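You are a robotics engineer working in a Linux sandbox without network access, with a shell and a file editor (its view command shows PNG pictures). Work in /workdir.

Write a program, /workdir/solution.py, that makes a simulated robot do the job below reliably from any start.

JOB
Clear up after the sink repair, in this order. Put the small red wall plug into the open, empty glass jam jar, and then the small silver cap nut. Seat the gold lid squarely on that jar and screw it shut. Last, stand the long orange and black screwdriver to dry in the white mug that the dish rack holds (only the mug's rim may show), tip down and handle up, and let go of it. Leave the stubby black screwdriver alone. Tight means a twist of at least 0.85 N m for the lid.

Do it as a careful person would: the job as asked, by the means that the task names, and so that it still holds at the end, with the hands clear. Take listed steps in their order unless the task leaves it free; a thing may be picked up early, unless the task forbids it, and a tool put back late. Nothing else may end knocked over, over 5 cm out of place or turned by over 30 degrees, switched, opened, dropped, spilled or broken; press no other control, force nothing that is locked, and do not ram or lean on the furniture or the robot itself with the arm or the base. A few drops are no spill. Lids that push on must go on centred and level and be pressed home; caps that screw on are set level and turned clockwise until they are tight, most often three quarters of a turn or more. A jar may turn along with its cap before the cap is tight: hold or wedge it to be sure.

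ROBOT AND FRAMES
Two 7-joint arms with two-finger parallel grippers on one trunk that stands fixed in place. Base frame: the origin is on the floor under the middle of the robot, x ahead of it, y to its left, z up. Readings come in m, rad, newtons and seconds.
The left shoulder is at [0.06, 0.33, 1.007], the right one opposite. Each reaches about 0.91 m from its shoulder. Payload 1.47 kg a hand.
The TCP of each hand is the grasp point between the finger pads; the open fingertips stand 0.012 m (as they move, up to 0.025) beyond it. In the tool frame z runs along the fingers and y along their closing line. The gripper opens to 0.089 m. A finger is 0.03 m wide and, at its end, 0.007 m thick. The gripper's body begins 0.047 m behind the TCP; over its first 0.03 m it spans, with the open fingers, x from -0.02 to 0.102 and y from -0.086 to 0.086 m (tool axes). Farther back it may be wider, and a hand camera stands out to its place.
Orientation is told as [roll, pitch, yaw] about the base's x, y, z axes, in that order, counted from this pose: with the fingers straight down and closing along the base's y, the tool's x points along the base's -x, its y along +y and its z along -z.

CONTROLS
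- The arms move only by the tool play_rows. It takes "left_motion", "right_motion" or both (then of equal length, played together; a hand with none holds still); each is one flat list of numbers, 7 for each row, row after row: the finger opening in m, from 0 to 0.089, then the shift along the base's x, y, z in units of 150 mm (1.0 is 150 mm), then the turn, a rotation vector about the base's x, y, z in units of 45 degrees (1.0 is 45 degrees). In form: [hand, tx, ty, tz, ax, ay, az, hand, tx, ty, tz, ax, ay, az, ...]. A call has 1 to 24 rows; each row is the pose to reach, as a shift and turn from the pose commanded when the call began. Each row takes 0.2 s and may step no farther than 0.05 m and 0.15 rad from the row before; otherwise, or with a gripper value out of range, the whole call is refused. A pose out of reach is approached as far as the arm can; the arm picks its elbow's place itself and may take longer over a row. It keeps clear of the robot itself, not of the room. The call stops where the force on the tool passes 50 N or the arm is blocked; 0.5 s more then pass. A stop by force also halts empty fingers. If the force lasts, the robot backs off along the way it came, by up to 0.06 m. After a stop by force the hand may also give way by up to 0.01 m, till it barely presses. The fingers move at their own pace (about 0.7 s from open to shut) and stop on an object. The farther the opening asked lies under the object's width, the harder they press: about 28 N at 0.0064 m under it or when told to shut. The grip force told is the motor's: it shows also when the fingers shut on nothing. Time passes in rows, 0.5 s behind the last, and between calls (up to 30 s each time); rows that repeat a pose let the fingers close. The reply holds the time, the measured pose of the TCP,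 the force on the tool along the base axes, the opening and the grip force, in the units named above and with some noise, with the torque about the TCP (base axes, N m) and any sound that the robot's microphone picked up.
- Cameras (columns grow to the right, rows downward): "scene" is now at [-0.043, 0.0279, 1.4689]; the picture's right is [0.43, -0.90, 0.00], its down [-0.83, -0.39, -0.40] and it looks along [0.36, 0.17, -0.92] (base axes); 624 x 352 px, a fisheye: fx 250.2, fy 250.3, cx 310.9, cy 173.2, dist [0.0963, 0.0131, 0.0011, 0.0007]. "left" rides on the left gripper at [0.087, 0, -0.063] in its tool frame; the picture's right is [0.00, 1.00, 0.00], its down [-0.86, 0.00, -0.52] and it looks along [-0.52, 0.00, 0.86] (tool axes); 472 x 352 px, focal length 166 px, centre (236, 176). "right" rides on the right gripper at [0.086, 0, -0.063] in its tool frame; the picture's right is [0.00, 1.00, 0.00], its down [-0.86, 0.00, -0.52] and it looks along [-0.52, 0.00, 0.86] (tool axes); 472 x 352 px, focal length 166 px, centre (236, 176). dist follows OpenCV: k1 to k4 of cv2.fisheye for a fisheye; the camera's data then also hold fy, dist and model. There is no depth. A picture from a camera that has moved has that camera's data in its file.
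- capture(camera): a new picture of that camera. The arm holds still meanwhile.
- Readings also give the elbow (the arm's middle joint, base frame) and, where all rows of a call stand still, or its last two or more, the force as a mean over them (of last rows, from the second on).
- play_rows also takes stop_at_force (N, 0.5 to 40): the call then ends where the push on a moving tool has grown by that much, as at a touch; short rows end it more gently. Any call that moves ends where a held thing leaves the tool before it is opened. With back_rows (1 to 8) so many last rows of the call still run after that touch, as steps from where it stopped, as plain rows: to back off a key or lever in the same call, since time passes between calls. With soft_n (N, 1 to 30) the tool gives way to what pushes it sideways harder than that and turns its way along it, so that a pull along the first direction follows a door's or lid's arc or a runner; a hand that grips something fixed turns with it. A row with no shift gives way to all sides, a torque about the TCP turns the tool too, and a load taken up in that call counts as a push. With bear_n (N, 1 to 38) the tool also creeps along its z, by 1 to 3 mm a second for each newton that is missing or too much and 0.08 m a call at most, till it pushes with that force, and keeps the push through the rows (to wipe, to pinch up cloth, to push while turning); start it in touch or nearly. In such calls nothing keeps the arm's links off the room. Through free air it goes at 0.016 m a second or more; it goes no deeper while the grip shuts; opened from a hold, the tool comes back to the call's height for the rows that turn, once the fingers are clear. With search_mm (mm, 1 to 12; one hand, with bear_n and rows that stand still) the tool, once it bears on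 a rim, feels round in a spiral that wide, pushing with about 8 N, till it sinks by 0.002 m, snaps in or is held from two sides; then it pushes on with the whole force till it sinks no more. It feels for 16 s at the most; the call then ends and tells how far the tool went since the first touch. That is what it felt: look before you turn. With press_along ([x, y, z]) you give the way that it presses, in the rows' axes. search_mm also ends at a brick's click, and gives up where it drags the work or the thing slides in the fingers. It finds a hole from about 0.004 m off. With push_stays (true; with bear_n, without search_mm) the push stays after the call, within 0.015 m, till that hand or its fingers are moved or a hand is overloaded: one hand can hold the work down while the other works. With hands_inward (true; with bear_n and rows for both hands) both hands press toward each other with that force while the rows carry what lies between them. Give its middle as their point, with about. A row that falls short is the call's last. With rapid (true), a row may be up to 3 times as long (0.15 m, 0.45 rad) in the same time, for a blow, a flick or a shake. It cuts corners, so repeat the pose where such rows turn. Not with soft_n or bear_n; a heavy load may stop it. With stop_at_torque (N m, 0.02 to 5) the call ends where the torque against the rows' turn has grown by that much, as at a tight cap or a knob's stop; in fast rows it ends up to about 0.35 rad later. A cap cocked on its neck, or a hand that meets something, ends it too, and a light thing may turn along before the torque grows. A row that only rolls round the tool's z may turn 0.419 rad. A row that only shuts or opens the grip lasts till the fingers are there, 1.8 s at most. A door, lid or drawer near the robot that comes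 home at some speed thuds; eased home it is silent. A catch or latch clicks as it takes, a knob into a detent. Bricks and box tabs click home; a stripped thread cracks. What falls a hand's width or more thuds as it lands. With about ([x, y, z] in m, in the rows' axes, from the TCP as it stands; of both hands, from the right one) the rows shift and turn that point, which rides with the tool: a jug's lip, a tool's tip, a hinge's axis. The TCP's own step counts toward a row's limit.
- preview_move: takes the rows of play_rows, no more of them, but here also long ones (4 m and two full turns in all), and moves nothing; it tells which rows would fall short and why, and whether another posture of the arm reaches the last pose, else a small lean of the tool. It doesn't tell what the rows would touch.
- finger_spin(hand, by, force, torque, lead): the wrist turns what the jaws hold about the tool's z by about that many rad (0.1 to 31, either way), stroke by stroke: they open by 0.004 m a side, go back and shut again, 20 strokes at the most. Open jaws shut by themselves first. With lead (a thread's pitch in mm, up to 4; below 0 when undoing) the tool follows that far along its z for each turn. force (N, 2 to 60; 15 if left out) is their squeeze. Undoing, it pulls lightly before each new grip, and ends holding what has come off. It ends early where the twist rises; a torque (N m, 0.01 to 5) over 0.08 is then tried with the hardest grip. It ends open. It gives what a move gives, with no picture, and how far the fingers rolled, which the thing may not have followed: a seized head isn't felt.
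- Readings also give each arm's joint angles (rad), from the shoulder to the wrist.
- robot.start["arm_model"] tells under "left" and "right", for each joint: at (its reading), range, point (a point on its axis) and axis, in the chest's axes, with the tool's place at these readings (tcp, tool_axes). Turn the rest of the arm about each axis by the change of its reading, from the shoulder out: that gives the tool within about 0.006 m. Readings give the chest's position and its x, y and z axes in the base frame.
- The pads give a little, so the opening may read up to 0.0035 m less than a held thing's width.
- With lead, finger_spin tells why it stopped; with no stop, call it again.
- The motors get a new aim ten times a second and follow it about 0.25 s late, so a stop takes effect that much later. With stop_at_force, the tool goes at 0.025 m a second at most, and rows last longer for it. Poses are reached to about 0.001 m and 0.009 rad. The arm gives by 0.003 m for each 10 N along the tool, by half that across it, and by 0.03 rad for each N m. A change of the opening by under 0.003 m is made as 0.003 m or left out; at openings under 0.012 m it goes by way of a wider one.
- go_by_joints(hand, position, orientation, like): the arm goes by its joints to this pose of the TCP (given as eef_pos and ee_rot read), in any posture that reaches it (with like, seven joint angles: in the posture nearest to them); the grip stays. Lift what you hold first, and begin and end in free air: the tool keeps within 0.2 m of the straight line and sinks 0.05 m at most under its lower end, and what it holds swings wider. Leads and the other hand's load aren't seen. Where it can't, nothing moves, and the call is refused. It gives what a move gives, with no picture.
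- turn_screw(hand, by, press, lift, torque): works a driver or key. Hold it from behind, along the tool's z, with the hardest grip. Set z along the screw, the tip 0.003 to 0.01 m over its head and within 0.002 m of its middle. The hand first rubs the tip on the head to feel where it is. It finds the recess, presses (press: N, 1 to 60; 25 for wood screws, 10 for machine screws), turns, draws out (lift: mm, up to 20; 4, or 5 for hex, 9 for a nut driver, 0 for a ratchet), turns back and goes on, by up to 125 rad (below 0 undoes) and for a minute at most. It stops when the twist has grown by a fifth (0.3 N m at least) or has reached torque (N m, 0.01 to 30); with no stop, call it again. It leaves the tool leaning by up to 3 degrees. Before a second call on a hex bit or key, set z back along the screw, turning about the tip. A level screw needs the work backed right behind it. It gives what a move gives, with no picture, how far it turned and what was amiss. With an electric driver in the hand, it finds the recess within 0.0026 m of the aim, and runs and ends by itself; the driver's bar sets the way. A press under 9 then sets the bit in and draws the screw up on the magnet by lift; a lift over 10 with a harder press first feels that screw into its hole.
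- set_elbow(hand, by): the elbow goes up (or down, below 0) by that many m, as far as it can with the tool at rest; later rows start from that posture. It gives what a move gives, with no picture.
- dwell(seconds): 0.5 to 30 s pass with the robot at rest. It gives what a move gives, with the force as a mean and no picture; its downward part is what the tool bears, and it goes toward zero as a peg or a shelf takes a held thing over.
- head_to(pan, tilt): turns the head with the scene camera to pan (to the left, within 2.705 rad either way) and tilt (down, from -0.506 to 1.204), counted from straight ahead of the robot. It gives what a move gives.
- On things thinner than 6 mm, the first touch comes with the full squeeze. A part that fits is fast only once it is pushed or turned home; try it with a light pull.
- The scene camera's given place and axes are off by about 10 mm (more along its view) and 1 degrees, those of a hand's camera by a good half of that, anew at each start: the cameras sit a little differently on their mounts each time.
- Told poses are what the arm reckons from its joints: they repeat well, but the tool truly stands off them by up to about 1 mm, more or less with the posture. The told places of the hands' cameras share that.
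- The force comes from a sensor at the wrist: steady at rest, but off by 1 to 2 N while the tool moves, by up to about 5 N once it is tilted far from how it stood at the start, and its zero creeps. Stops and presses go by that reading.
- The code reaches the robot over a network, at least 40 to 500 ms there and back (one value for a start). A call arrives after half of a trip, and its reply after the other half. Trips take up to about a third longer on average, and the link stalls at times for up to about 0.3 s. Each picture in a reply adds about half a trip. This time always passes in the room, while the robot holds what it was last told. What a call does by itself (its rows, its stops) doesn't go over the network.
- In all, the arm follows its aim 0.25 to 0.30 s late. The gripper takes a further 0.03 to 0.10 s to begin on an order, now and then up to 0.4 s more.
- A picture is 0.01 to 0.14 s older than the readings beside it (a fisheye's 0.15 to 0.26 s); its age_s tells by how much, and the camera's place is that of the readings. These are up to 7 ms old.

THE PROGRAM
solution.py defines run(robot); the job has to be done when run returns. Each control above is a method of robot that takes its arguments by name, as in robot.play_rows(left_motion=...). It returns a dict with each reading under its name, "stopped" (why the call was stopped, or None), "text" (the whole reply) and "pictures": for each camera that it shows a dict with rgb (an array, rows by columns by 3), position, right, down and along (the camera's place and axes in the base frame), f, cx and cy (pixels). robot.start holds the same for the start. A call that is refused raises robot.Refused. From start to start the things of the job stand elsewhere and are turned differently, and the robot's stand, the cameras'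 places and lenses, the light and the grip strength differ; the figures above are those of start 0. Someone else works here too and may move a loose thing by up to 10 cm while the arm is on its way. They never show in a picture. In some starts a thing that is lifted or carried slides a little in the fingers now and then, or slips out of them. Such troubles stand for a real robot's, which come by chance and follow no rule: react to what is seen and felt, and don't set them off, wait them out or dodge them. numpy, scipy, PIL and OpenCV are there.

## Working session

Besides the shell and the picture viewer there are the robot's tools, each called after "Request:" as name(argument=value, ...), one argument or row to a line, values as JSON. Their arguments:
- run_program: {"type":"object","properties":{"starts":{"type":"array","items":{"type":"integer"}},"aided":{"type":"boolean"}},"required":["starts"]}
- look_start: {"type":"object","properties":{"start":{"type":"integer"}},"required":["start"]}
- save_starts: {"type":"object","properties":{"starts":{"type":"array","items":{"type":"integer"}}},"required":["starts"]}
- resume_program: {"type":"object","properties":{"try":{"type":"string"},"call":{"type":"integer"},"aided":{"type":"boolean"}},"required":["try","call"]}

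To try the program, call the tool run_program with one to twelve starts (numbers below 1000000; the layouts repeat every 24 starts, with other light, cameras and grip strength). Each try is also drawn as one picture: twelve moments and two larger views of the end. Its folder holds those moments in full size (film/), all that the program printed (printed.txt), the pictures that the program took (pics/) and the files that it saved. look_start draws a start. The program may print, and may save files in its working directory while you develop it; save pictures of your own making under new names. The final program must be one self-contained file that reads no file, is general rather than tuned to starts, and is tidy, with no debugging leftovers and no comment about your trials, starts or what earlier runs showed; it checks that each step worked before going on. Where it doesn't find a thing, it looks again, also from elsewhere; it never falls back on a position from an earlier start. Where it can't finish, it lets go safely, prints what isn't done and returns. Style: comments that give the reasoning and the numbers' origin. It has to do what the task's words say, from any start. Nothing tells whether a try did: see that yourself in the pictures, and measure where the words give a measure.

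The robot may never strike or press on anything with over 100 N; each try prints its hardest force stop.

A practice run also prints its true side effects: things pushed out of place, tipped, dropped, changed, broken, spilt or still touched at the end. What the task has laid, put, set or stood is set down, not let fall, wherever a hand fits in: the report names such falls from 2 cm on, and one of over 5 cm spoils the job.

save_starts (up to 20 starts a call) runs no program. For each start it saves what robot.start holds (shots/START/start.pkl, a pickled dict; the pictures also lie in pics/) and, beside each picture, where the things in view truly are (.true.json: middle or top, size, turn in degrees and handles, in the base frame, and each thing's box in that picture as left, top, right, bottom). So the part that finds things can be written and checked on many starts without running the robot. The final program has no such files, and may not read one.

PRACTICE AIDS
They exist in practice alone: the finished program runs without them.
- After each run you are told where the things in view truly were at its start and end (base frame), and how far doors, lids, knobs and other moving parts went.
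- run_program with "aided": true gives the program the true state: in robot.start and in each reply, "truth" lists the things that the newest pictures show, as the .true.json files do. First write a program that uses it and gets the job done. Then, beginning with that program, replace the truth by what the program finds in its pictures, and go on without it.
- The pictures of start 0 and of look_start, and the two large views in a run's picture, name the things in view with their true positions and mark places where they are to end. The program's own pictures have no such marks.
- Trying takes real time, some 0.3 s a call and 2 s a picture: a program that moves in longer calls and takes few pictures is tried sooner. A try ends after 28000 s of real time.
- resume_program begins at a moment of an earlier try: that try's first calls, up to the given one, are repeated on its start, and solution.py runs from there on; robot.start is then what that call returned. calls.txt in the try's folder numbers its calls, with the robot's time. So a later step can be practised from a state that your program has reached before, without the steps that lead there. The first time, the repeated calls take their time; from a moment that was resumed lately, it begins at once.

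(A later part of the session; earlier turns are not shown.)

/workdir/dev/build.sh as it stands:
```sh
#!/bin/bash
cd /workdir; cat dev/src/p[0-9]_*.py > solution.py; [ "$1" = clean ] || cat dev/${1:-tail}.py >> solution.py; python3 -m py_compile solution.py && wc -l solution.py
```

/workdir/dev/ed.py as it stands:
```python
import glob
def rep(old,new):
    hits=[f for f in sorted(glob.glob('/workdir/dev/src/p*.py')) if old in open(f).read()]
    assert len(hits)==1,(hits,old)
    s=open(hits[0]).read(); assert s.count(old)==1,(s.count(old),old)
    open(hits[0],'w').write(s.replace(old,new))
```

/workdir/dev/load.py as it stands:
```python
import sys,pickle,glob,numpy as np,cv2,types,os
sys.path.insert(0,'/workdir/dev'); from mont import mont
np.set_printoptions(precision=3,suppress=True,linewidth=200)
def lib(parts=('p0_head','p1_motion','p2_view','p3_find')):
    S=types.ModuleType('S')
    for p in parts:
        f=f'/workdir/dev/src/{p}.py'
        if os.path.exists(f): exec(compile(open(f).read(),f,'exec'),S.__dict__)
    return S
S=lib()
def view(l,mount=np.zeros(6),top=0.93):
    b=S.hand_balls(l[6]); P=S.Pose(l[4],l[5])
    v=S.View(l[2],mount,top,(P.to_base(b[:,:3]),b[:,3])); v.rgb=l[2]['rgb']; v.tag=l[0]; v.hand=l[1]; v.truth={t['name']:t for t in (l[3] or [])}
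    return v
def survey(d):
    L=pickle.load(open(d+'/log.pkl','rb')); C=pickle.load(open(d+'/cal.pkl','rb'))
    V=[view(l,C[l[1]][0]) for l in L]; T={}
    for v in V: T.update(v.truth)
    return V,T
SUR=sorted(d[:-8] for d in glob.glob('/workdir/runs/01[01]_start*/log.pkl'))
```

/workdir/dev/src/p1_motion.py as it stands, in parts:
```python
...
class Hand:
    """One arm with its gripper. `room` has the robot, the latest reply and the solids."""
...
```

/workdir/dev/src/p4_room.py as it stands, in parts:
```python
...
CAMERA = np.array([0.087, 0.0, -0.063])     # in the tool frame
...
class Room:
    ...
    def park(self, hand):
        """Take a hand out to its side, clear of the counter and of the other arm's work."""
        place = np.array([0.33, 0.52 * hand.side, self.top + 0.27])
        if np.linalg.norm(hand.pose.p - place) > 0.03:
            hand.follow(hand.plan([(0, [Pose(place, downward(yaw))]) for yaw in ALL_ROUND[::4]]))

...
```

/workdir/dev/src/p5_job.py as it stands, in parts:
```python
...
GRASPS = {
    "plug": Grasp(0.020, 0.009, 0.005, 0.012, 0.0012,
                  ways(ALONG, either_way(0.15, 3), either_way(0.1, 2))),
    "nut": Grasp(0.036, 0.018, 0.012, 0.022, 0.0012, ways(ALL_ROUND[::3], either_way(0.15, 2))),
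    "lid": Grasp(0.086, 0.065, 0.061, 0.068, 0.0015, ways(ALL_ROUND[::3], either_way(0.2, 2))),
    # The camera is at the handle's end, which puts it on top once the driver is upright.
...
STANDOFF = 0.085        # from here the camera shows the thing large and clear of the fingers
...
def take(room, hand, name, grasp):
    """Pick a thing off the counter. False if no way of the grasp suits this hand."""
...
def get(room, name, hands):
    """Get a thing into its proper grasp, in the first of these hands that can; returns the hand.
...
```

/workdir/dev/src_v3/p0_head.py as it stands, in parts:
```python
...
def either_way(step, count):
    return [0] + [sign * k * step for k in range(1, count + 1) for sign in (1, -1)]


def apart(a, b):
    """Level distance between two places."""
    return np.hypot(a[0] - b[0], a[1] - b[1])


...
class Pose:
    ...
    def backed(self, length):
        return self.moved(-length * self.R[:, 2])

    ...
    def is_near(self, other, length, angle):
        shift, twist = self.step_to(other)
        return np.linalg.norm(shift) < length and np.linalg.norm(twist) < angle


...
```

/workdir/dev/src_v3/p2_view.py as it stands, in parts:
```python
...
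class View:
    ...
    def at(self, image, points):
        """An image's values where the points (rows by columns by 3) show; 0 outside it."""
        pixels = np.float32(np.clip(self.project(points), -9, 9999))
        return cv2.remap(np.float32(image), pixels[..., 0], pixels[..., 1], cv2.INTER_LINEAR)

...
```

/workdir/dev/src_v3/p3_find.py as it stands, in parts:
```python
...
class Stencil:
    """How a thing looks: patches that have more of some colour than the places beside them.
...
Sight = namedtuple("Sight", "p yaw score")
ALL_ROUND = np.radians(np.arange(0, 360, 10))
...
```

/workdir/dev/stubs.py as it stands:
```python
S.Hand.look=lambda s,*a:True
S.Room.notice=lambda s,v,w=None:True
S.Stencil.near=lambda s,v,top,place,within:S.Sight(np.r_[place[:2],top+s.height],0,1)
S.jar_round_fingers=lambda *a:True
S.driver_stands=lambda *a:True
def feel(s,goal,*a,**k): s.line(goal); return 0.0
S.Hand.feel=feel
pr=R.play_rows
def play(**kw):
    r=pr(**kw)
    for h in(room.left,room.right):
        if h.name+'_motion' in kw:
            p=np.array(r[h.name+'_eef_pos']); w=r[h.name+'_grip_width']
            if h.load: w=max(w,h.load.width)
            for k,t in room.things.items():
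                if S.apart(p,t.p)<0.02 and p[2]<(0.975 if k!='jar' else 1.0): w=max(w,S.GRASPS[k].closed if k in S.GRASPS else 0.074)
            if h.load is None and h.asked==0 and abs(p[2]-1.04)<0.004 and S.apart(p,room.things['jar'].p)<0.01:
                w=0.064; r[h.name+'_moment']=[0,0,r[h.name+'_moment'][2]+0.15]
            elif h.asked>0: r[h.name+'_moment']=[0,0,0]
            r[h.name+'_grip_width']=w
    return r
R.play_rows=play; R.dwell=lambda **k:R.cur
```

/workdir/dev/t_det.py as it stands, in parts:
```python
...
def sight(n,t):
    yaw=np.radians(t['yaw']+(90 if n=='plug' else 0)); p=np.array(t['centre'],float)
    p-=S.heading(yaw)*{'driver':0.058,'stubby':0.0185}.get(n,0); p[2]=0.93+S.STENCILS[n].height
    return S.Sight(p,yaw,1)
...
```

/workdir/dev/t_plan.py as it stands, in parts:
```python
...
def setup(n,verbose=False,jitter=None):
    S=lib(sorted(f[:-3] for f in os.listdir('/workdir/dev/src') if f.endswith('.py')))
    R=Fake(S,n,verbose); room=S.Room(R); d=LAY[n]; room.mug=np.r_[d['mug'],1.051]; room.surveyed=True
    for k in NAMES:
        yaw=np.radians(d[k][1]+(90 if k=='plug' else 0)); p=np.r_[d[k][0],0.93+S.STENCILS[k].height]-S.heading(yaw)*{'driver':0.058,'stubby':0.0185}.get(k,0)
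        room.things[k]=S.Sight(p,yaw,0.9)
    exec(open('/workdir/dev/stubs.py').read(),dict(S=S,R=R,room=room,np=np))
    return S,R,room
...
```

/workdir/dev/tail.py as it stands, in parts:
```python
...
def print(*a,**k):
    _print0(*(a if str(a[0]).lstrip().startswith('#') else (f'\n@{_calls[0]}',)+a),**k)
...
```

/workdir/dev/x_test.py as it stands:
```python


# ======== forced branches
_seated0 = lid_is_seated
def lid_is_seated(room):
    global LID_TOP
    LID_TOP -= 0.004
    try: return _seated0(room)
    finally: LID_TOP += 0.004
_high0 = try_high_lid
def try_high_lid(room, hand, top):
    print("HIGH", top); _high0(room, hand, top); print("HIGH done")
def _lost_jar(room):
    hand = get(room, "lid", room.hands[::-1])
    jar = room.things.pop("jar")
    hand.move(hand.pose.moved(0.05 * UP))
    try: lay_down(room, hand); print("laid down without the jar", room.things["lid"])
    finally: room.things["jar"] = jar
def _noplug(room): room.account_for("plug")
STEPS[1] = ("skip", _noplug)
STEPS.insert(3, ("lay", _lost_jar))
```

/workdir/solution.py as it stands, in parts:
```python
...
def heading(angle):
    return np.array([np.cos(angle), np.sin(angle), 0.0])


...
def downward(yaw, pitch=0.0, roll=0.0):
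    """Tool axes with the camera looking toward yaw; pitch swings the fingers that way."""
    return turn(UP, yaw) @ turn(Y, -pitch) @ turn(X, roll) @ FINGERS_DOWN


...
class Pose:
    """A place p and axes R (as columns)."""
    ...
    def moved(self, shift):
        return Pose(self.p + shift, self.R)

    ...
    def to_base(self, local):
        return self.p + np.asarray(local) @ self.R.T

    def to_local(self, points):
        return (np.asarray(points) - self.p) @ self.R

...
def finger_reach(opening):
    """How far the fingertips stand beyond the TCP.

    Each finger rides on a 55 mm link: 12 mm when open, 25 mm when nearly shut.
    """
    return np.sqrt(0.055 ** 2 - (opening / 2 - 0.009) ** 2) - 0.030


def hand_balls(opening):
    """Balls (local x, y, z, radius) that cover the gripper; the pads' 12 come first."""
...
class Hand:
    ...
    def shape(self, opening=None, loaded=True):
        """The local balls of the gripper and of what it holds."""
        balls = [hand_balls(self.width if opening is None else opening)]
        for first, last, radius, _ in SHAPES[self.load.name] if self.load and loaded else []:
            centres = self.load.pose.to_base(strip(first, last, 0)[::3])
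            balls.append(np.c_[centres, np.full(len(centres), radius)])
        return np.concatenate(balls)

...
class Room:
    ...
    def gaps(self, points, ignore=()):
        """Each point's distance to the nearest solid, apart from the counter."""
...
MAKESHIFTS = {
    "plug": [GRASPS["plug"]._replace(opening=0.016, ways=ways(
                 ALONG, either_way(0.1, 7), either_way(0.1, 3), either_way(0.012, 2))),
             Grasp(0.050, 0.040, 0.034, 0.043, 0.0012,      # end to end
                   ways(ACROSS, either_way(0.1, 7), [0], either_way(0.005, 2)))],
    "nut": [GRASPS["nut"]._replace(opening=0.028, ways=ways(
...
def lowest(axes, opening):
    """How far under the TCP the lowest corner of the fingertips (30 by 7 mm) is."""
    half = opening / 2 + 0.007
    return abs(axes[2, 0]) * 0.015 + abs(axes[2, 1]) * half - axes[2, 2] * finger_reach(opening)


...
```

Request:
resume_program(
  try="035_start114",
  call=76,
)

```text
start 114: the program ran to its end; ended at 1650 s after 625 calls; force stops 0; side effects: none; picture: runs/038_start114/film.png
truly, at the start (base frame, m): wall plug middle [0.382, 0.096, 0.935], turned -147.0 degrees; empty jam jar middle [0.446, -0.214, 0.979], turned -174.0 degrees; cap nut middle [0.541, -0.126, 0.938], turned -145.0 degrees; cross screwdriver middle [0.369, -0.102, 0.945], turned 89.0 degrees; lid middle [0.47, -0.09, 0.937], turned 0.0 degrees
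truly, at the end (base frame, m): empty jam jar middle [0.446, -0.214, 0.979], turned -174.0 degrees; cap nut middle [0.619, -0.112, 0.938], turned -167.0 degrees; cross screwdriver middle [0.369, -0.102, 0.945], turned 89.0 degrees; stubby screwdriver middle [0.44, -0.36, 0.946], turned 0.0 degrees; pistachio middle [0.663, -0.553, 0.941], turned -86.0 degrees; pistachio middle [0.667, -0.523, 0.942], turned 174.0 degrees; pistachio middle [0.669, -0.576, 0.942], turned -68.0 degrees; pistachio middle [0.674, -0.534, 0.941], turned -148.0 degrees; grey bowl middle [0.685, -0.553, 0.962], turned 0.0 degrees; pistachio middle [0.676, -0.566, 0.941], turned -33.0 degrees; pistachio middle [0.685, -0.519, 0.943], turned 116.0 degrees; dip bowl middle [0.655, -0.355, 0.96], turned 0.0 degrees; pistachio middle [0.686, -0.553, 0.941], turned 92.0 degrees; pistachio middle [0.684, -0.581, 0.942], turned 30.0 degrees; pistachio middle [0.693, -0.54, 0.941], turned 145.0 degrees; pistachio middle [0.694, -0.567, 0.942], turned 19.0 degrees
truly, parts that move: sink tap spout turns from 0 (shut) to 60 (open) degrees: 0 at the start, 0 to 0 on the way, 0 at the end; glass wall cupboard flap turns from 0 (shut) to 85 (open) degrees: 0 at the start, 0 to 0 on the way, 0 at the end; sink tap lever turns from 0 (shut) to 40 (open) degrees: 0 at the start, 0 to 0 on the way, 0 at the end
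```

```bash
cd /workdir; cat runs/038_start114/out.txt | cut -c1-200 | head -70; python3 - <<'EOF'
import pickle,numpy as np
np.set_printoptions(precision=3,suppress=True,linewidth=200)
L=pickle.load(open('/workdir/runs/038_start114/log.pkl','rb'))
for l in L[:60]: print(l[9],l[0],l[1],l[4],l[5][:,2],round(l[6],3),l[11],l[12].get('nut'))
EOF
```

```text
   #2 posture off 0.16 [ 0.326  0.059  0.066  1.385 -0.004  1.698 -2.65 ]

@75 Trying to put the cap nut into the jar: the nut was not found.

@108 Trying to put the cap nut into the jar: there is no room to take the nut.

@134 Trying to put the cap nut into the jar: the nut was not found.

@148 Trying to put the cap nut into the jar: there is no room to take the nut.
   #165 posture off 0.25 [ 0.748  0.013  0.065  1.601 -0.492  1.421  1.384]

@173 Trying to put the cap nut into the jar: there is no room to take the nut.
   #174 posture off 0.23 [ 0.102  0.051  0.007  1.456  0.321  2.028 -2.423]

@199 Trying to put the cap nut into the jar: the nut was not found.

@232 Trying to put the cap nut into the jar: there is no room to take the nut.

@278 Trying to put the cap nut into the jar: the nut was not found.

@290 Trying to put the cap nut into the jar: there is no room to take the nut.
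   #296 posture off 0.16 [ 0.459 -0.003  0.143  1.515 -0.226  1.506  0.054]

@306 Trying to put the cap nut into the jar: there is no room to take the nut.

@357 Trying to put the cap nut into the jar: the nut was not found.

@383 Trying to put the cap nut into the jar: there is no room to take the nut.
   #389 posture off 0.30 [-0.012 -0.006 -0.112  1.59   0.496  1.618 -1.687]

@395 Trying to put the cap nut into the jar: there is no room to take the nut.
   #407 posture off 0.30 [ 0.154  0.016  0.076  1.597  0.49   1.424 -1.389]

@418 Trying to put the cap nut into the jar: the nut was not found.

@449 Trying to put the cap nut into the jar: there is no room to take the nut.
   #476 posture off 0.26 [ 0.294  0.016 -0.067  1.597  0.493  1.425 -1.39 ]

@493 Trying to put the cap nut into the jar: the nut was not found.
   #508 posture off 0.19 [ 0.232  0.012 -0.061  2.01   0.639  0.816  1.891]
   #514 posture off 0.19 [0.235 0.003 0.004 1.986 0.419 0.804 2.418]

@518 Trying to put the cap nut into the jar: there is no room to take the nut.
   #519 posture off 0.27 [ 0.638 -0.003  0.037  1.631 -0.476  1.344  1.267]
   #522 posture off 0.31 [ 0.748  0.013  0.065  1.601 -0.492  1.421  1.384]
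   #528 posture off 0.26 [ 0.676  0.031 -0.019  1.654  0.219  1.    -0.467]
   #578 posture off 0.20 [-0.165 -0.014  0.056  1.621 -0.498  1.487  1.492]

@589 Trying to put the cap nut into the jar: the nut was not found.
   #603 posture off 0.16 [ 0.231  0.01  -0.06   2.012  0.639  0.816  1.891]
   #609 posture off 0.19 [ 0.263  0.001 -0.024  1.988  0.419  0.803  2.418]

@613 Trying to put the cap nut into the jar: there is no room to take the nut.

@625 Trying to put the cap nut into the jar: there is no room to take the nut.

@625 Not done: put the cap nut into the jar; lay; seat the lid; screw the lid tight; stand the screwdriver in the mug.

@625 cpu 342
3 calibrate left [0.499 0.151 1.17 ] [ 0.002  0.002 -1.   ] 0.028 None None
5 calibrate left [0.47  0.119 1.121] [ 0.029 -0.404 -0.915] 0.028 None None
7 calibrate left [0.49  0.041 1.14 ] [-0.028 -0.095 -0.995] 0.028 None None
9 calibrate left [0.47 0.04 1.13] [ 0.167 -0.098 -0.981] 0.028 None None
11 calibrate left [0.49 0.12 1.16] [ 0.432  0.023 -0.902] 0.028 None None
14 calibrate left [0.49  0.079 1.139] [ 0.029  0.091 -0.995] 0.028 None None
17 find_mug left [0.523 0.099 1.242] [ 0.789 -0.243 -0.564] 0.028 None None
19 find_mug left [0.523 0.249 1.242] [ 0.788 -0.243 -0.565] 0.028 None None
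22 calibrate right [ 0.5   -0.23   1.169] [-0.004 -0.001 -1.   ] 0.088 [0.737 0.098 1.051] None
24 calibrate right [ 0.47 -0.2   1.12] [ 0.029  0.4   -0.916] 0.088 [0.737 0.098 1.051] None
26 calibrate right [ 0.49 -0.12  1.14] [-0.027  0.097 -0.995] 0.089 [0.737 0.098 1.051] None
28 calibrate right [ 0.47 -0.12  1.13] [ 0.172  0.103 -0.98 ] 0.088 [0.737 0.098 1.051] None
30 calibrate right [ 0.489 -0.2    1.16 ] [ 0.434 -0.021 -0.9  ] 0.089 [0.737 0.098 1.051] None
32 calibrate right [ 0.491 -0.16   1.14 ] [ 0.033 -0.095 -0.995] 0.089 [0.737 0.098 1.051] None
38 approach left [ 0.573 -0.118  1.036] [ 0.466  0.069 -0.882] 0.028 [0.737 0.098 1.051] (array([ 0.618, -0.114,  0.935]), np.float64(0.0), 0.8133779764175415)
43 approach right [ 0.594 -0.159  1.029] [ 0.277  0.487 -0.828] 0.029 [0.737 0.098 1.051] (array([ 0.622, -0.112,  0.935]), np.float64(0.0), 0.8315011858940125)
46 where right [ 0.527 -0.134  1.153] [ 0.415  0.238 -0.878] 0.089 [0.737 0.098 1.051] None
49 approach right [ 0.589 -0.162  1.029] [ 0.284  0.492 -0.823] 0.028 [0.737 0.098 1.051] (array([ 0.617, -0.114,  0.935]), np.float64(0.0), 0.5758267045021057)
52 where right [ 0.527 -0.137  1.152] [ 0.415  0.238 -0.878] 0.089 [0.737 0.098 1.051] None
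54 where right [ 0.487 -0.086  1.153] [ 0.415  0.238 -0.878] 0.089 [0.737 0.098 1.051] None
56 where right [ 0.481 -0.223  1.152] [ 0.482 -0.    -0.876] 0.089 [0.737 0.098 1.051] None
58 where right [ 0.367 -0.085  1.153] [ 0.418  0.239 -0.876] 0.089 [0.737 0.098 1.051] None
60 where right [0.487 0.074 1.153] [ 0.414  0.241 -0.878] 0.089 [0.737 0.098 1.051] None
62 where right [ 0.36  -0.223  1.151] [ 0.48   0.    -0.877] 0.089 [0.737 0.098 1.051] None
64 where right [ 0.486 -0.359  1.153] [ 0.413 -0.241 -0.878] 0.089 [0.737 0.098 1.051] None
68 where left [0.429 0.137 1.152] [-0.237 -0.416 -0.878] 0.088 [0.737 0.098 1.051] None
71 where right [ 0.36  -0.382  1.153] [ 0.478  0.001 -0.879] 0.089 [0.737 0.098 1.051] None
73 where right [ 0.487 -0.519  1.152] [ 0.413 -0.237 -0.879] 0.089 [0.737 0.098 1.051] None
75 where right [ 0.366 -0.519  1.153] [ 0.417 -0.241 -0.876] 0.089 [0.737 0.098 1.051] None
77 where right [ 0.447 -0.176  1.152] [ 0.416  0.237 -0.878] 0.089 [0.737 0.098 1.051] None
85 approach left [ 0.573 -0.117  1.036] [ 0.464  0.06  -0.884] 0.028 [0.737 0.098 1.051] (array([ 0.618, -0.113,  0.935]), np.float64(0.0), 0.7900308966636658)
90 approach right [ 0.593 -0.16   1.03 ] [ 0.281  0.49  -0.825] 0.029 [0.737 0.098 1.051] (array([ 0.621, -0.112,  0.935]), np.float64(0.0), 0.8064303398132324)
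93 where right [ 0.527 -0.135  1.152] [ 0.412  0.238 -0.879] 0.089 [0.737 0.098 1.051] None
96 approach right [ 0.589 -0.161  1.03 ] [ 0.28   0.488 -0.827] 0.028 [0.737 0.098 1.051] (array([ 0.616, -0.113,  0.935]), np.float64(0.0), 0.7183725833892822)
99 where right [ 0.527 -0.136  1.152] [ 0.414  0.24  -0.878] 0.089 [0.737 0.098 1.051] None
101 where right [ 0.486 -0.085  1.153] [ 0.416  0.237 -0.878] 0.089 [0.737 0.098 1.051] None
103 where right [ 0.481 -0.221  1.152] [ 0.482 -0.003 -0.876] 0.089 [0.737 0.098 1.051] None
105 where right [ 0.367 -0.084  1.152] [ 0.415  0.242 -0.877] 0.089 [0.737 0.098 1.051] None
107 where right [0.487 0.076 1.152] [ 0.414  0.24  -0.878] 0.089 [0.737 0.098 1.051] None
111 where right [ 0.349 -0.207  1.152] [ 0.413  0.242 -0.878] 0.089 [0.737 0.098 1.051] None
113 where right [ 0.367 -0.246  1.153] [ 0.412  0.243 -0.878] 0.089 [0.737 0.098 1.051] None
115 where right [ 0.367 -0.085  1.152] [ 0.416  0.233 -0.879] 0.089 [0.737 0.098 1.051] None
117 where right [ 0.487 -0.199  1.152] [ 0.414 -0.236 -0.879] 0.089 [0.737 0.098 1.051] None
119 where right [ 0.487 -0.085  1.152] [ 0.413  0.24  -0.879] 0.089 [0.737 0.098 1.051] None
121 where right [ 0.367 -0.359  1.152] [ 0.42  -0.242 -0.875] 0.089 [0.737 0.098 1.051] None
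123 where right [ 0.487 -0.359  1.153] [ 0.412 -0.237 -0.88 ] 0.089 [0.737 0.098 1.051] None
127 where left [0.431 0.138 1.152] [-0.238 -0.415 -0.878] 0.089 [0.737 0.098 1.051] None
129 where left [0.527 0.144 1.152] [-0.003 -0.475 -0.88 ] 0.089 [0.737 0.098 1.051] None
132 where right [ 0.384 -0.503  1.152] [ 0.236 -0.414 -0.879] 0.089 [0.737 0.098 1.051] None
134 where right [ 0.487 -0.519  1.152] [ 0.41  -0.243 -0.879] 0.089 [0.737 0.098 1.051] None
136 where right [ 0.44  -0.151  1.152] [ 0.476 -0.002 -0.879] 0.089 [0.737 0.098 1.051] None
144 approach left [ 0.572 -0.117  1.035] [ 0.466  0.063 -0.883] 0.029 [0.737 0.098 1.051] (array([ 0.617, -0.113,  0.935]), np.float64(0.0), 0.7477530837059021)
151 where right [ 0.527 -0.089  1.152] [ 0.412 -0.239 -0.879] 0.088 [0.737 0.098 1.051] None
156 approach left [ 0.571 -0.117  1.036] [ 0.466  0.063 -0.882] 0.029 [0.737 0.098 1.051] (array([ 0.616, -0.113,  0.935]), np.float64(0.0), 0.6538037657737732)
161 approach right [ 0.594 -0.161  1.03 ] [ 0.283  0.489 -0.825] 0.028 [0.737 0.098 1.051] (array([ 0.622, -0.112,  0.935]), np.float64(0.0), 0.8008778095245361)
164 where right [ 0.507 -0.146  1.166] [ 0.214  0.123 -0.969] 0.088 [0.737 0.098 1.051] None
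166 where right [ 0.487 -0.039  1.152] [ 0.415 -0.239 -0.878] 0.088 [0.737 0.098 1.051] None
168 where right [ 0.467 -0.189  1.166] [ 0.215 -0.125 -0.969] 0.088 [0.737 0.098 1.051] None
170 where right [ 0.367 -0.085  1.152] [ 0.417  0.244 -0.876] 0.088 [0.737 0.098 1.051] None
172 where right [0.487 0.075 1.152] [ 0.413  0.237 -0.879] 0.088 [0.737 0.098 1.051] None
```

```bash
cd /workdir; cp dev/final_v3.py solution.py; cat > /tmp/a.py <<'EOF'
import sys; sys.path.insert(0,'/workdir/dev')
from t_plan import *
import itertools
S,R,room=setup(18); room.things.pop('plug'); room.mug=np.array([0.737,0.098,1.051]); x,y,_=room.mug
room.things.pop('nut')
for rel in [(-0.116,-0.21),(-0.118,-0.1),(-0.10,-0.225),(-0.09,-0.25)]:
  p=np.array([x+rel[0],y+rel[1],0.936]); res=[]
  g=S.MAKESHIFTS['nut'][0]; shape=S.hand_balls(0.026)
  for yaw,pitch,roll,aside in itertools.product(S.ALL_ROUND,np.arange(-1.2,0.71,0.1),(-0.3,-0.15,0,0.15,0.3),np.arange(-0.016,0.0161,0.004)):
    axes=S.downward(yaw,pitch,roll); z=0.93+max(g.gap+S.lowest(axes,g.closed),0.0003+S.lowest(axes,0.026))
    pose=S.Pose(p+axes[:,2]*(z-p[2])/axes[2,2],axes).moved(aside*S.heading(yaw)); l=pose.to_local(p)
    bite=S.finger_reach(g.closed)-l[2]
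    if bite>-0.001 and abs(l[0])<0.0135:
        c=pose.to_base(shape[:,:3]); gap=(room.gaps(c)-shape[:,3]); under=(c[12:,2]-shape[12:,3]-0.93).min()
        if under>0.002: res.append((gap.min(),round(np.degrees(yaw)),pitch,roll,aside,bite,l[0],gap.argmin()))
  print(rel); res.sort(reverse=True)
  for r in res[:6]: print('  ',np.round(r,4))
  for r in [r for r in res if r[3]==0 and abs(r[2])<0.51][:3]: print('  *',np.round(r,4))
EOF
time python3 /tmp/a.py
```

```text
(-0.116, -0.21)
   [ 0.007 40.     0.6    0.     0.008  0.     0.007  0.   ]
   [ 0.007 40.     0.5    0.     0.004 -0.001  0.004 49.   ]
   [ 0.006 30.     0.5    0.     0.004 -0.001  0.004  7.   ]
   [ 0.005 30.     0.6    0.     0.008  0.     0.007  6.   ]
   [ 0.005 50.     0.5    0.     0.004 -0.001  0.004  1.   ]
   [ 0.005 40.     0.6    0.     0.012  0.002  0.01   1.   ]
  * [ 0.007 40.     0.5    0.     0.004 -0.001  0.004 49.   ]
  * [ 0.006 30.     0.5    0.     0.004 -0.001  0.004  7.   ]
  * [ 0.005 50.     0.5    0.     0.004 -0.001  0.004  1.   ]
(-0.118, -0.1)
   [-0.001  0.     0.5    0.     0.004 -0.001  0.004  1.   ]
   [-0.002  0.     0.6    0.     0.008  0.     0.007  1.   ]
   [ -0.004 350.      0.5     0.      0.004  -0.001   0.004   7.   ]
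   [-0.004 10.     0.5    0.     0.004 -0.001  0.004  1.   ]
   [ -0.004 350.      0.5     0.      0.008   0.001   0.007   7.   ]
   [ -0.004 340.      0.5     0.      0.004  -0.001   0.004   7.   ]
  * [-0.001  0.     0.5    0.     0.004 -0.001  0.004  1.   ]
  * [ -0.004 350.      0.5     0.      0.004  -0.001   0.004   7.   ]
  * [-0.004 10.     0.5    0.     0.004 -0.001  0.004  1.   ]
(-0.1, -0.225)
   [ 0.003 70.     0.6   -0.3    0.016 -0.001  0.013  0.   ]
   [ 0.002 70.     0.6   -0.15   0.012 -0.     0.01   7.   ]
   [ 0.001  0.     0.6    0.3    0.016 -0.001  0.013 23.   ]
   [ 0.001 80.     0.6   -0.3    0.016 -0.001  0.013  0.   ]
   [ 0.    70.     0.6   -0.15   0.016  0.002  0.013  7.   ]
   [-0.    60.     0.6   -0.3    0.016 -0.001  0.013  7.   ]
  * [-0.001 50.     0.5    0.     0.004 -0.001  0.004  7.   ]
  * [-0.002 50.     0.4    0.     0.004  0.     0.004  7.   ]
  * [-0.002 40.     0.4    0.     0.004  0.     0.004  7.   ]
(-0.09, -0.25)
   [ 0.006 30.     0.2    0.    -0.012 -0.001 -0.012 49.   ]
   [ 0.005 20.     0.2    0.    -0.012 -0.001 -0.012 24.   ]
   [ 0.004 40.     0.2    0.    -0.012 -0.001 -0.012  0.   ]
   [  0.003 180.     -0.8     0.     -0.012   0.     -0.008   3.   ]
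   [  0.003 180.     -0.9     0.     -0.016   0.001  -0.01    3.   ]
   [ 0.003 20.     0.3    0.    -0.004 -0.001 -0.004  0.   ]
  * [ 0.006 30.     0.2    0.    -0.012 -0.001 -0.012 49.   ]
  * [ 0.005 20.     0.2    0.    -0.012 -0.001 -0.012 24.   ]
  * [ 0.004 40.     0.2    0.    -0.012 -0.001 -0.012  0.   ]
real	0m16.500s
user	0m16.525s
sys	0m0.095s
```

```bash
cd /workdir; python3 - <<'EOF'
import sys; sys.path.insert(0,'/workdir/dev')
from ed import rep
rep('''(-0.11, -0.05, -0.208, 0.015, 0.028, 0.157),    # the caddy''','''(-0.109, -0.05, -0.205, 0.013, 0.028, 0.157),   # the caddy''')
rep('''class View:
''','''def looks_down_on(camera, points):
    """Which points a camera at this place has within 55 degrees of straight down.

    Beyond that, things smear over the counter and no longer fit their stencils.
    """
    offsets = points - camera
    return np.hypot(offsets[..., 0], offsets[..., 1]) < -1.45 * offsets[..., 2]


class View:
''')
rep('''        """Which points are in plain view. Beyond 55 degrees from straight down, things smear."""
        offsets = points - self.pose.p
        return ((np.hypot(offsets[..., 0], offsets[..., 1]) < -1.45 * offsets[..., 2])
                & (self.at(self.open, points) > 0.5))
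''','''        """Which points are in plain view."""
        return looks_down_on(self.pose.p, points) & (self.at(self.open, points) > 0.5)
''')
rep('''    "nut": Stencil(0.006, [0.0], 0.52,''','''    "nut": Stencil(0.008, [0.0], 0.52,''')
rep('''    "nut": Stencil(0.006, [0.0], 0.55, (''','''    "nut": Stencil(0.008, [0.0], 0.55, (''')
rep('''        ALL_ROUND[::2], either_way(0.12, 6), either_way(0.1, 1), either_way(0.009, 1)))],''','''        ALL_ROUND, either_way(0.125, 6), [0], either_way(0.004, 3)))],''')
rep('''            # What has just failed is not tried again; the ways lie at least 0.1 rad apart.
            if bite > -0.001 and not any(pose.is_near(old, 0.01, 0.09) for old in room.tried):
                yield cost + 300 * max(0.002 - bite, 0), [pose.backed(STANDOFF), pose]
''','''            above = pose.backed(STANDOFF)
            # What has just failed is not tried again; the ways lie at least 0.1 rad apart.
            if (bite > -0.001 and looks_down_on(above.to_base(CAMERA), sight.p)
                    and not any(pose.is_near(old, 0.01, 0.09) for old in room.tried)):
                yield cost + 300 * max(0.002 - bite, 0), [above, pose]
''')
EOF
export OMP_NUM_THREADS=1 OPENBLAS_NUM_THREADS=1
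cat > /tmp/a.py <<'EOF'
import sys; sys.path.insert(0,'/workdir/dev')
from t_plan import *
S,R,room=setup(18); room.things.pop('plug'); room.mug=np.array([0.737,0.098,1.051]); x,y,_=room.mug
for h in room.hands: room.park(h)
class Found(Exception): pass
def follow(h,plan):
    if plan: raise Found(h.name,plan)
S.Hand.follow=follow
for dx in (-0.003,0,0.003,0.006):
  for dy in (-0.003,0,0.003):
    p=np.array([0.619+dx,-0.112+dy,0.938]); room.things['nut']=S.Sight(p,0,0.9); t=time.process_time()
    try:
        for g in [S.GRASPS['nut']]+S.MAKESHIFTS['nut']:
            for h in room.hands: S.take(room,h,'nut',g)
        print(dx,dy,'none')
    except Found as f:
        P=f.args[1].poses[1]; b=S.hand_balls(0.028); print(dx,dy,f.args[0],round(f.args[1].cost,2),'z',P.R[:,2],'local',P.to_local(p)*1000,'gap',round(1000*(room.gaps(P.to_base(b[:,:3]),['nut'])-b[:,3]).min(),1),'cpu',round(time.process_time()-t,1))
EOF
python3 /tmp/a.py > /tmp/1.txt 2>&1 & python3 dev/t_cover2.py nut 40 2 rack > /tmp/nut.txt 2>&1; wait; cat /tmp/1.txt; cut -c1-60 /tmp/nut.txt
```

```text
-0.003 -0.003 left 2.84 z [ 0.479  0.    -0.878] local [ 3.51   0.    23.528] gap 2.3 cpu 2.6
-0.003 0 left 2.84 z [ 0.479  0.    -0.878] local [ 3.51   0.    23.528] gap 2.3 cpu 2.7
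-0.003 0.003 left 2.84 z [ 0.479  0.    -0.878] local [ 3.51   0.    23.528] gap 2.3 cpu 2.8
0 -0.003 left 3.07 z [ 0.472  0.083 -0.878] local [ 3.51  -0.    23.528] gap 2.6 cpu 2.6
0 0 left 3.05 z [ 0.472  0.083 -0.878] local [ 3.51  -0.    23.528] gap 2.6 cpu 2.7
0 0.003 left 3.02 z [ 0.472  0.083 -0.878] local [ 3.51  -0.    23.528] gap 2.6 cpu 2.5
0.003 -0.003 left 3.36 z [ 0.472  0.083 -0.878] local [-0.    -0.    25.446] gap 3.5 cpu 2.7
0.003 0 left 3.34 z [ 0.472  0.083 -0.878] local [-0.    -0.    25.446] gap 3.5 cpu 2.4
0.003 0.003 left 3.31 z [ 0.472  0.083 -0.878] local [-0.    -0.    25.446] gap 3.5 cpu 2.5
0.006 -0.003 right 2.66 z [ 0.308  0.367 -0.878] local [ 3.51  -0.    23.528] gap 7.6 cpu 4.2
0.006 0 right 2.75 z [ 0.308  0.367 -0.878] local [ 3.51  -0.    23.528] gap 5.8 cpu 4.3
0.006 0.003 right 2.86 z [ 0.308  0.367 -0.878] local [ 3.51  -0.    23.528] gap 3.6 cpu 4.4
20 rel mug -0.116 -0.043 abs 0.67 0.16 yaw 33 furn 0.021 [('
20 rel mug -0.115 -0.088 abs 0.67 0.11 yaw 98 furn 0.021 [('
20 rel mug -0.115 -0.130 abs 0.67 0.07 yaw 305 furn 0.021 [(
20 rel mug -0.114 -0.148 abs 0.67 0.05 yaw 179 furn 0.021 [(
6 rel mug -0.116 -0.104 abs 0.62 -0.00 yaw 175 furn 0.021 [(
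6 rel mug -0.116 -0.103 abs 0.62 -0.00 yaw 206 furn 0.021 [(
18 rel mug -0.111 -0.026 abs 0.62 0.07 yaw 325 furn 0.020 [(
18 rel mug -0.112 -0.018 abs 0.62 0.08 yaw 160 furn 0.020 [(
18 rel mug -0.109 -0.077 abs 0.63 0.02 yaw 146 furn 0.020 [(
18 rel mug -0.109 -0.174 abs 0.63 -0.07 yaw 348 furn 0.020 [
7 rel mug -0.110 -0.175 abs 0.72 -0.07 yaw 249 furn 0.020 [(
7 rel mug -0.109 -0.048 abs 0.73 0.05 yaw 204 furn 0.020 [('
7 rel mug -0.113 -0.002 abs 0.72 0.10 yaw 328 furn 0.020 [('
7 rel mug -0.110 -0.167 abs 0.73 -0.07 yaw 262 furn 0.020 [(
7 rel mug -0.110 -0.174 abs 0.72 -0.07 yaw 175 furn 0.020 [(
nut fails 15 of 40 {1: 24, 0: 1} cpu max 4
```

```bash
cd /workdir; cat >> dev/x_test.py <<'EOF'
_clear0, _fails = clear_hands, [0]
def clear_hands(room, empty):
    _clear0(room, empty); _fails[0] += 1
    if _fails[0] > 4: raise RuntimeError("enough")
EOF
dev/build.sh; cat dev/x_test.py >> solution.py; python3 -m py_compile solution.py
```

```text
1816 solution.py
```

Request:
resume_program(
  try="035_start114",
  call=76,
)

```text
start 114: the program ran to its end; ended at 616 s after 204 calls; force stops 0; side effects: none; picture: runs/039_start114/film.png
truly, at the start (base frame, m): wall plug middle [0.382, 0.096, 0.935], turned -147.0 degrees; empty jam jar middle [0.446, -0.214, 0.979], turned -174.0 degrees; cap nut middle [0.541, -0.126, 0.938], turned -145.0 degrees; cross screwdriver middle [0.369, -0.102, 0.945], turned 89.0 degrees; lid middle [0.47, -0.09, 0.937], turned 0.0 degrees
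truly, at the end (base frame, m): wall plug middle [0.444, -0.208, 0.938], turned -120.0 degrees; empty jam jar middle [0.446, -0.213, 0.979], turned -174.0 degrees; cap nut middle [0.438, -0.232, 0.942], turned 148.0 degrees; cross screwdriver middle [0.707, 0.079, 1.063], turned 25.0 degrees; stubby screwdriver middle [0.44, -0.36, 0.946], turned 0.0 degrees; lid middle [0.446, -0.213, 1.024], turned -143.0 degrees; grey bowl middle [0.685, -0.553, 0.962], turned 0.0 degrees; dip bowl middle [0.655, -0.355, 0.96], turned 0.0 degrees
truly, parts that move: sink tap spout turns from 0 (shut) to 60 (open) degrees: 0 at the start, 0 to 0 on the way, 0 at the end; glass wall cupboard flap turns from 0 (shut) to 85 (open) degrees: 0 at the start, 0 to 0 on the way, 0 at the end; sink tap lever turns from 0 (shut) to 40 (open) degrees: 0 at the start, 0 to 0 on the way, 0 at the end
```

```bash
cd /workdir; cat runs/039_start114/out.txt | cut -c1-260 | head -70; dev/build.sh clean
```

```text
   #2 posture off 0.17 [ 0.326  0.059  0.066  1.385 -0.004  1.698 -2.65 ]
   #35 posture off 0.17 [ 0.36   0.048 -0.057  1.565 -0.415  1.473 -1.732]
  ~take -1.2  ~lay_down -0.9  ~take -1.0  ~take -0.0  ~lay_down 0.0
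@88 laid down without the jar Sight(p=array([ 0.467, -0.023,  0.942]), yaw=np.float64(0.0), score=1.0)
  ~take -0.3  ~lower_lid 0.5  ~lid_is_seated -3.4
@115 HIGH [ 0.446 -0.213  1.033]
  ~lid_has_caught -0.1
@123 HIGH done

@165 grip 26.8 .06 .06 .06 | .05 .22 .41 .51 .68 .80 .93 | .55 .49 .65 .72 .94 .99 1.01 |

@172 The lid was tightened with 1.01 N m.
  ~take None  ~stand_driver 0.4  ~stand_driver -2.5
@204 All steps are done.

@204 cpu 50
1734 solution.py
```

```bash
cd /workdir; dev/build.sh clean; md5sum solution.py; awk 'length>100{print FILENAME": "FNR}' solution.py; grep -n "development\|pickle\|forced" solution.py; tail -14 solution.py; cp solution.py dev/final_v4.py; rm -rf dev/src_v4; cp -r dev/src dev/src_v4; python3 -m pyflakes solution.py 2>&1 | head; ls runs | tail -5
```

```text
1734 solution.py
216cca280c7ef5f79cb59c8f66c4c0de  solution.py
            clear_hands(room, empty=failures % 2 == 1)
    return False


def run(robot):
    room = Room(robot)
    left_to_do = list(STEPS)
    # The steps have an order, so none is begun while the one before it is undone.
    while left_to_do and persevere(room, *left_to_do[0]):
        left_to_do.pop(0)
    clear_hands(room, empty=True)
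    persevere(room, "take the hands away", lambda room: [room.park(hand) for hand in room.hands])
    print("Not done: " + "; ".join(what for what, _ in left_to_do) + "." if left_to_do
          else "All steps are done.")
python3.13: No module named pyflakes
035_start114
036_start114
037_start107
038_start114
039_start114
```

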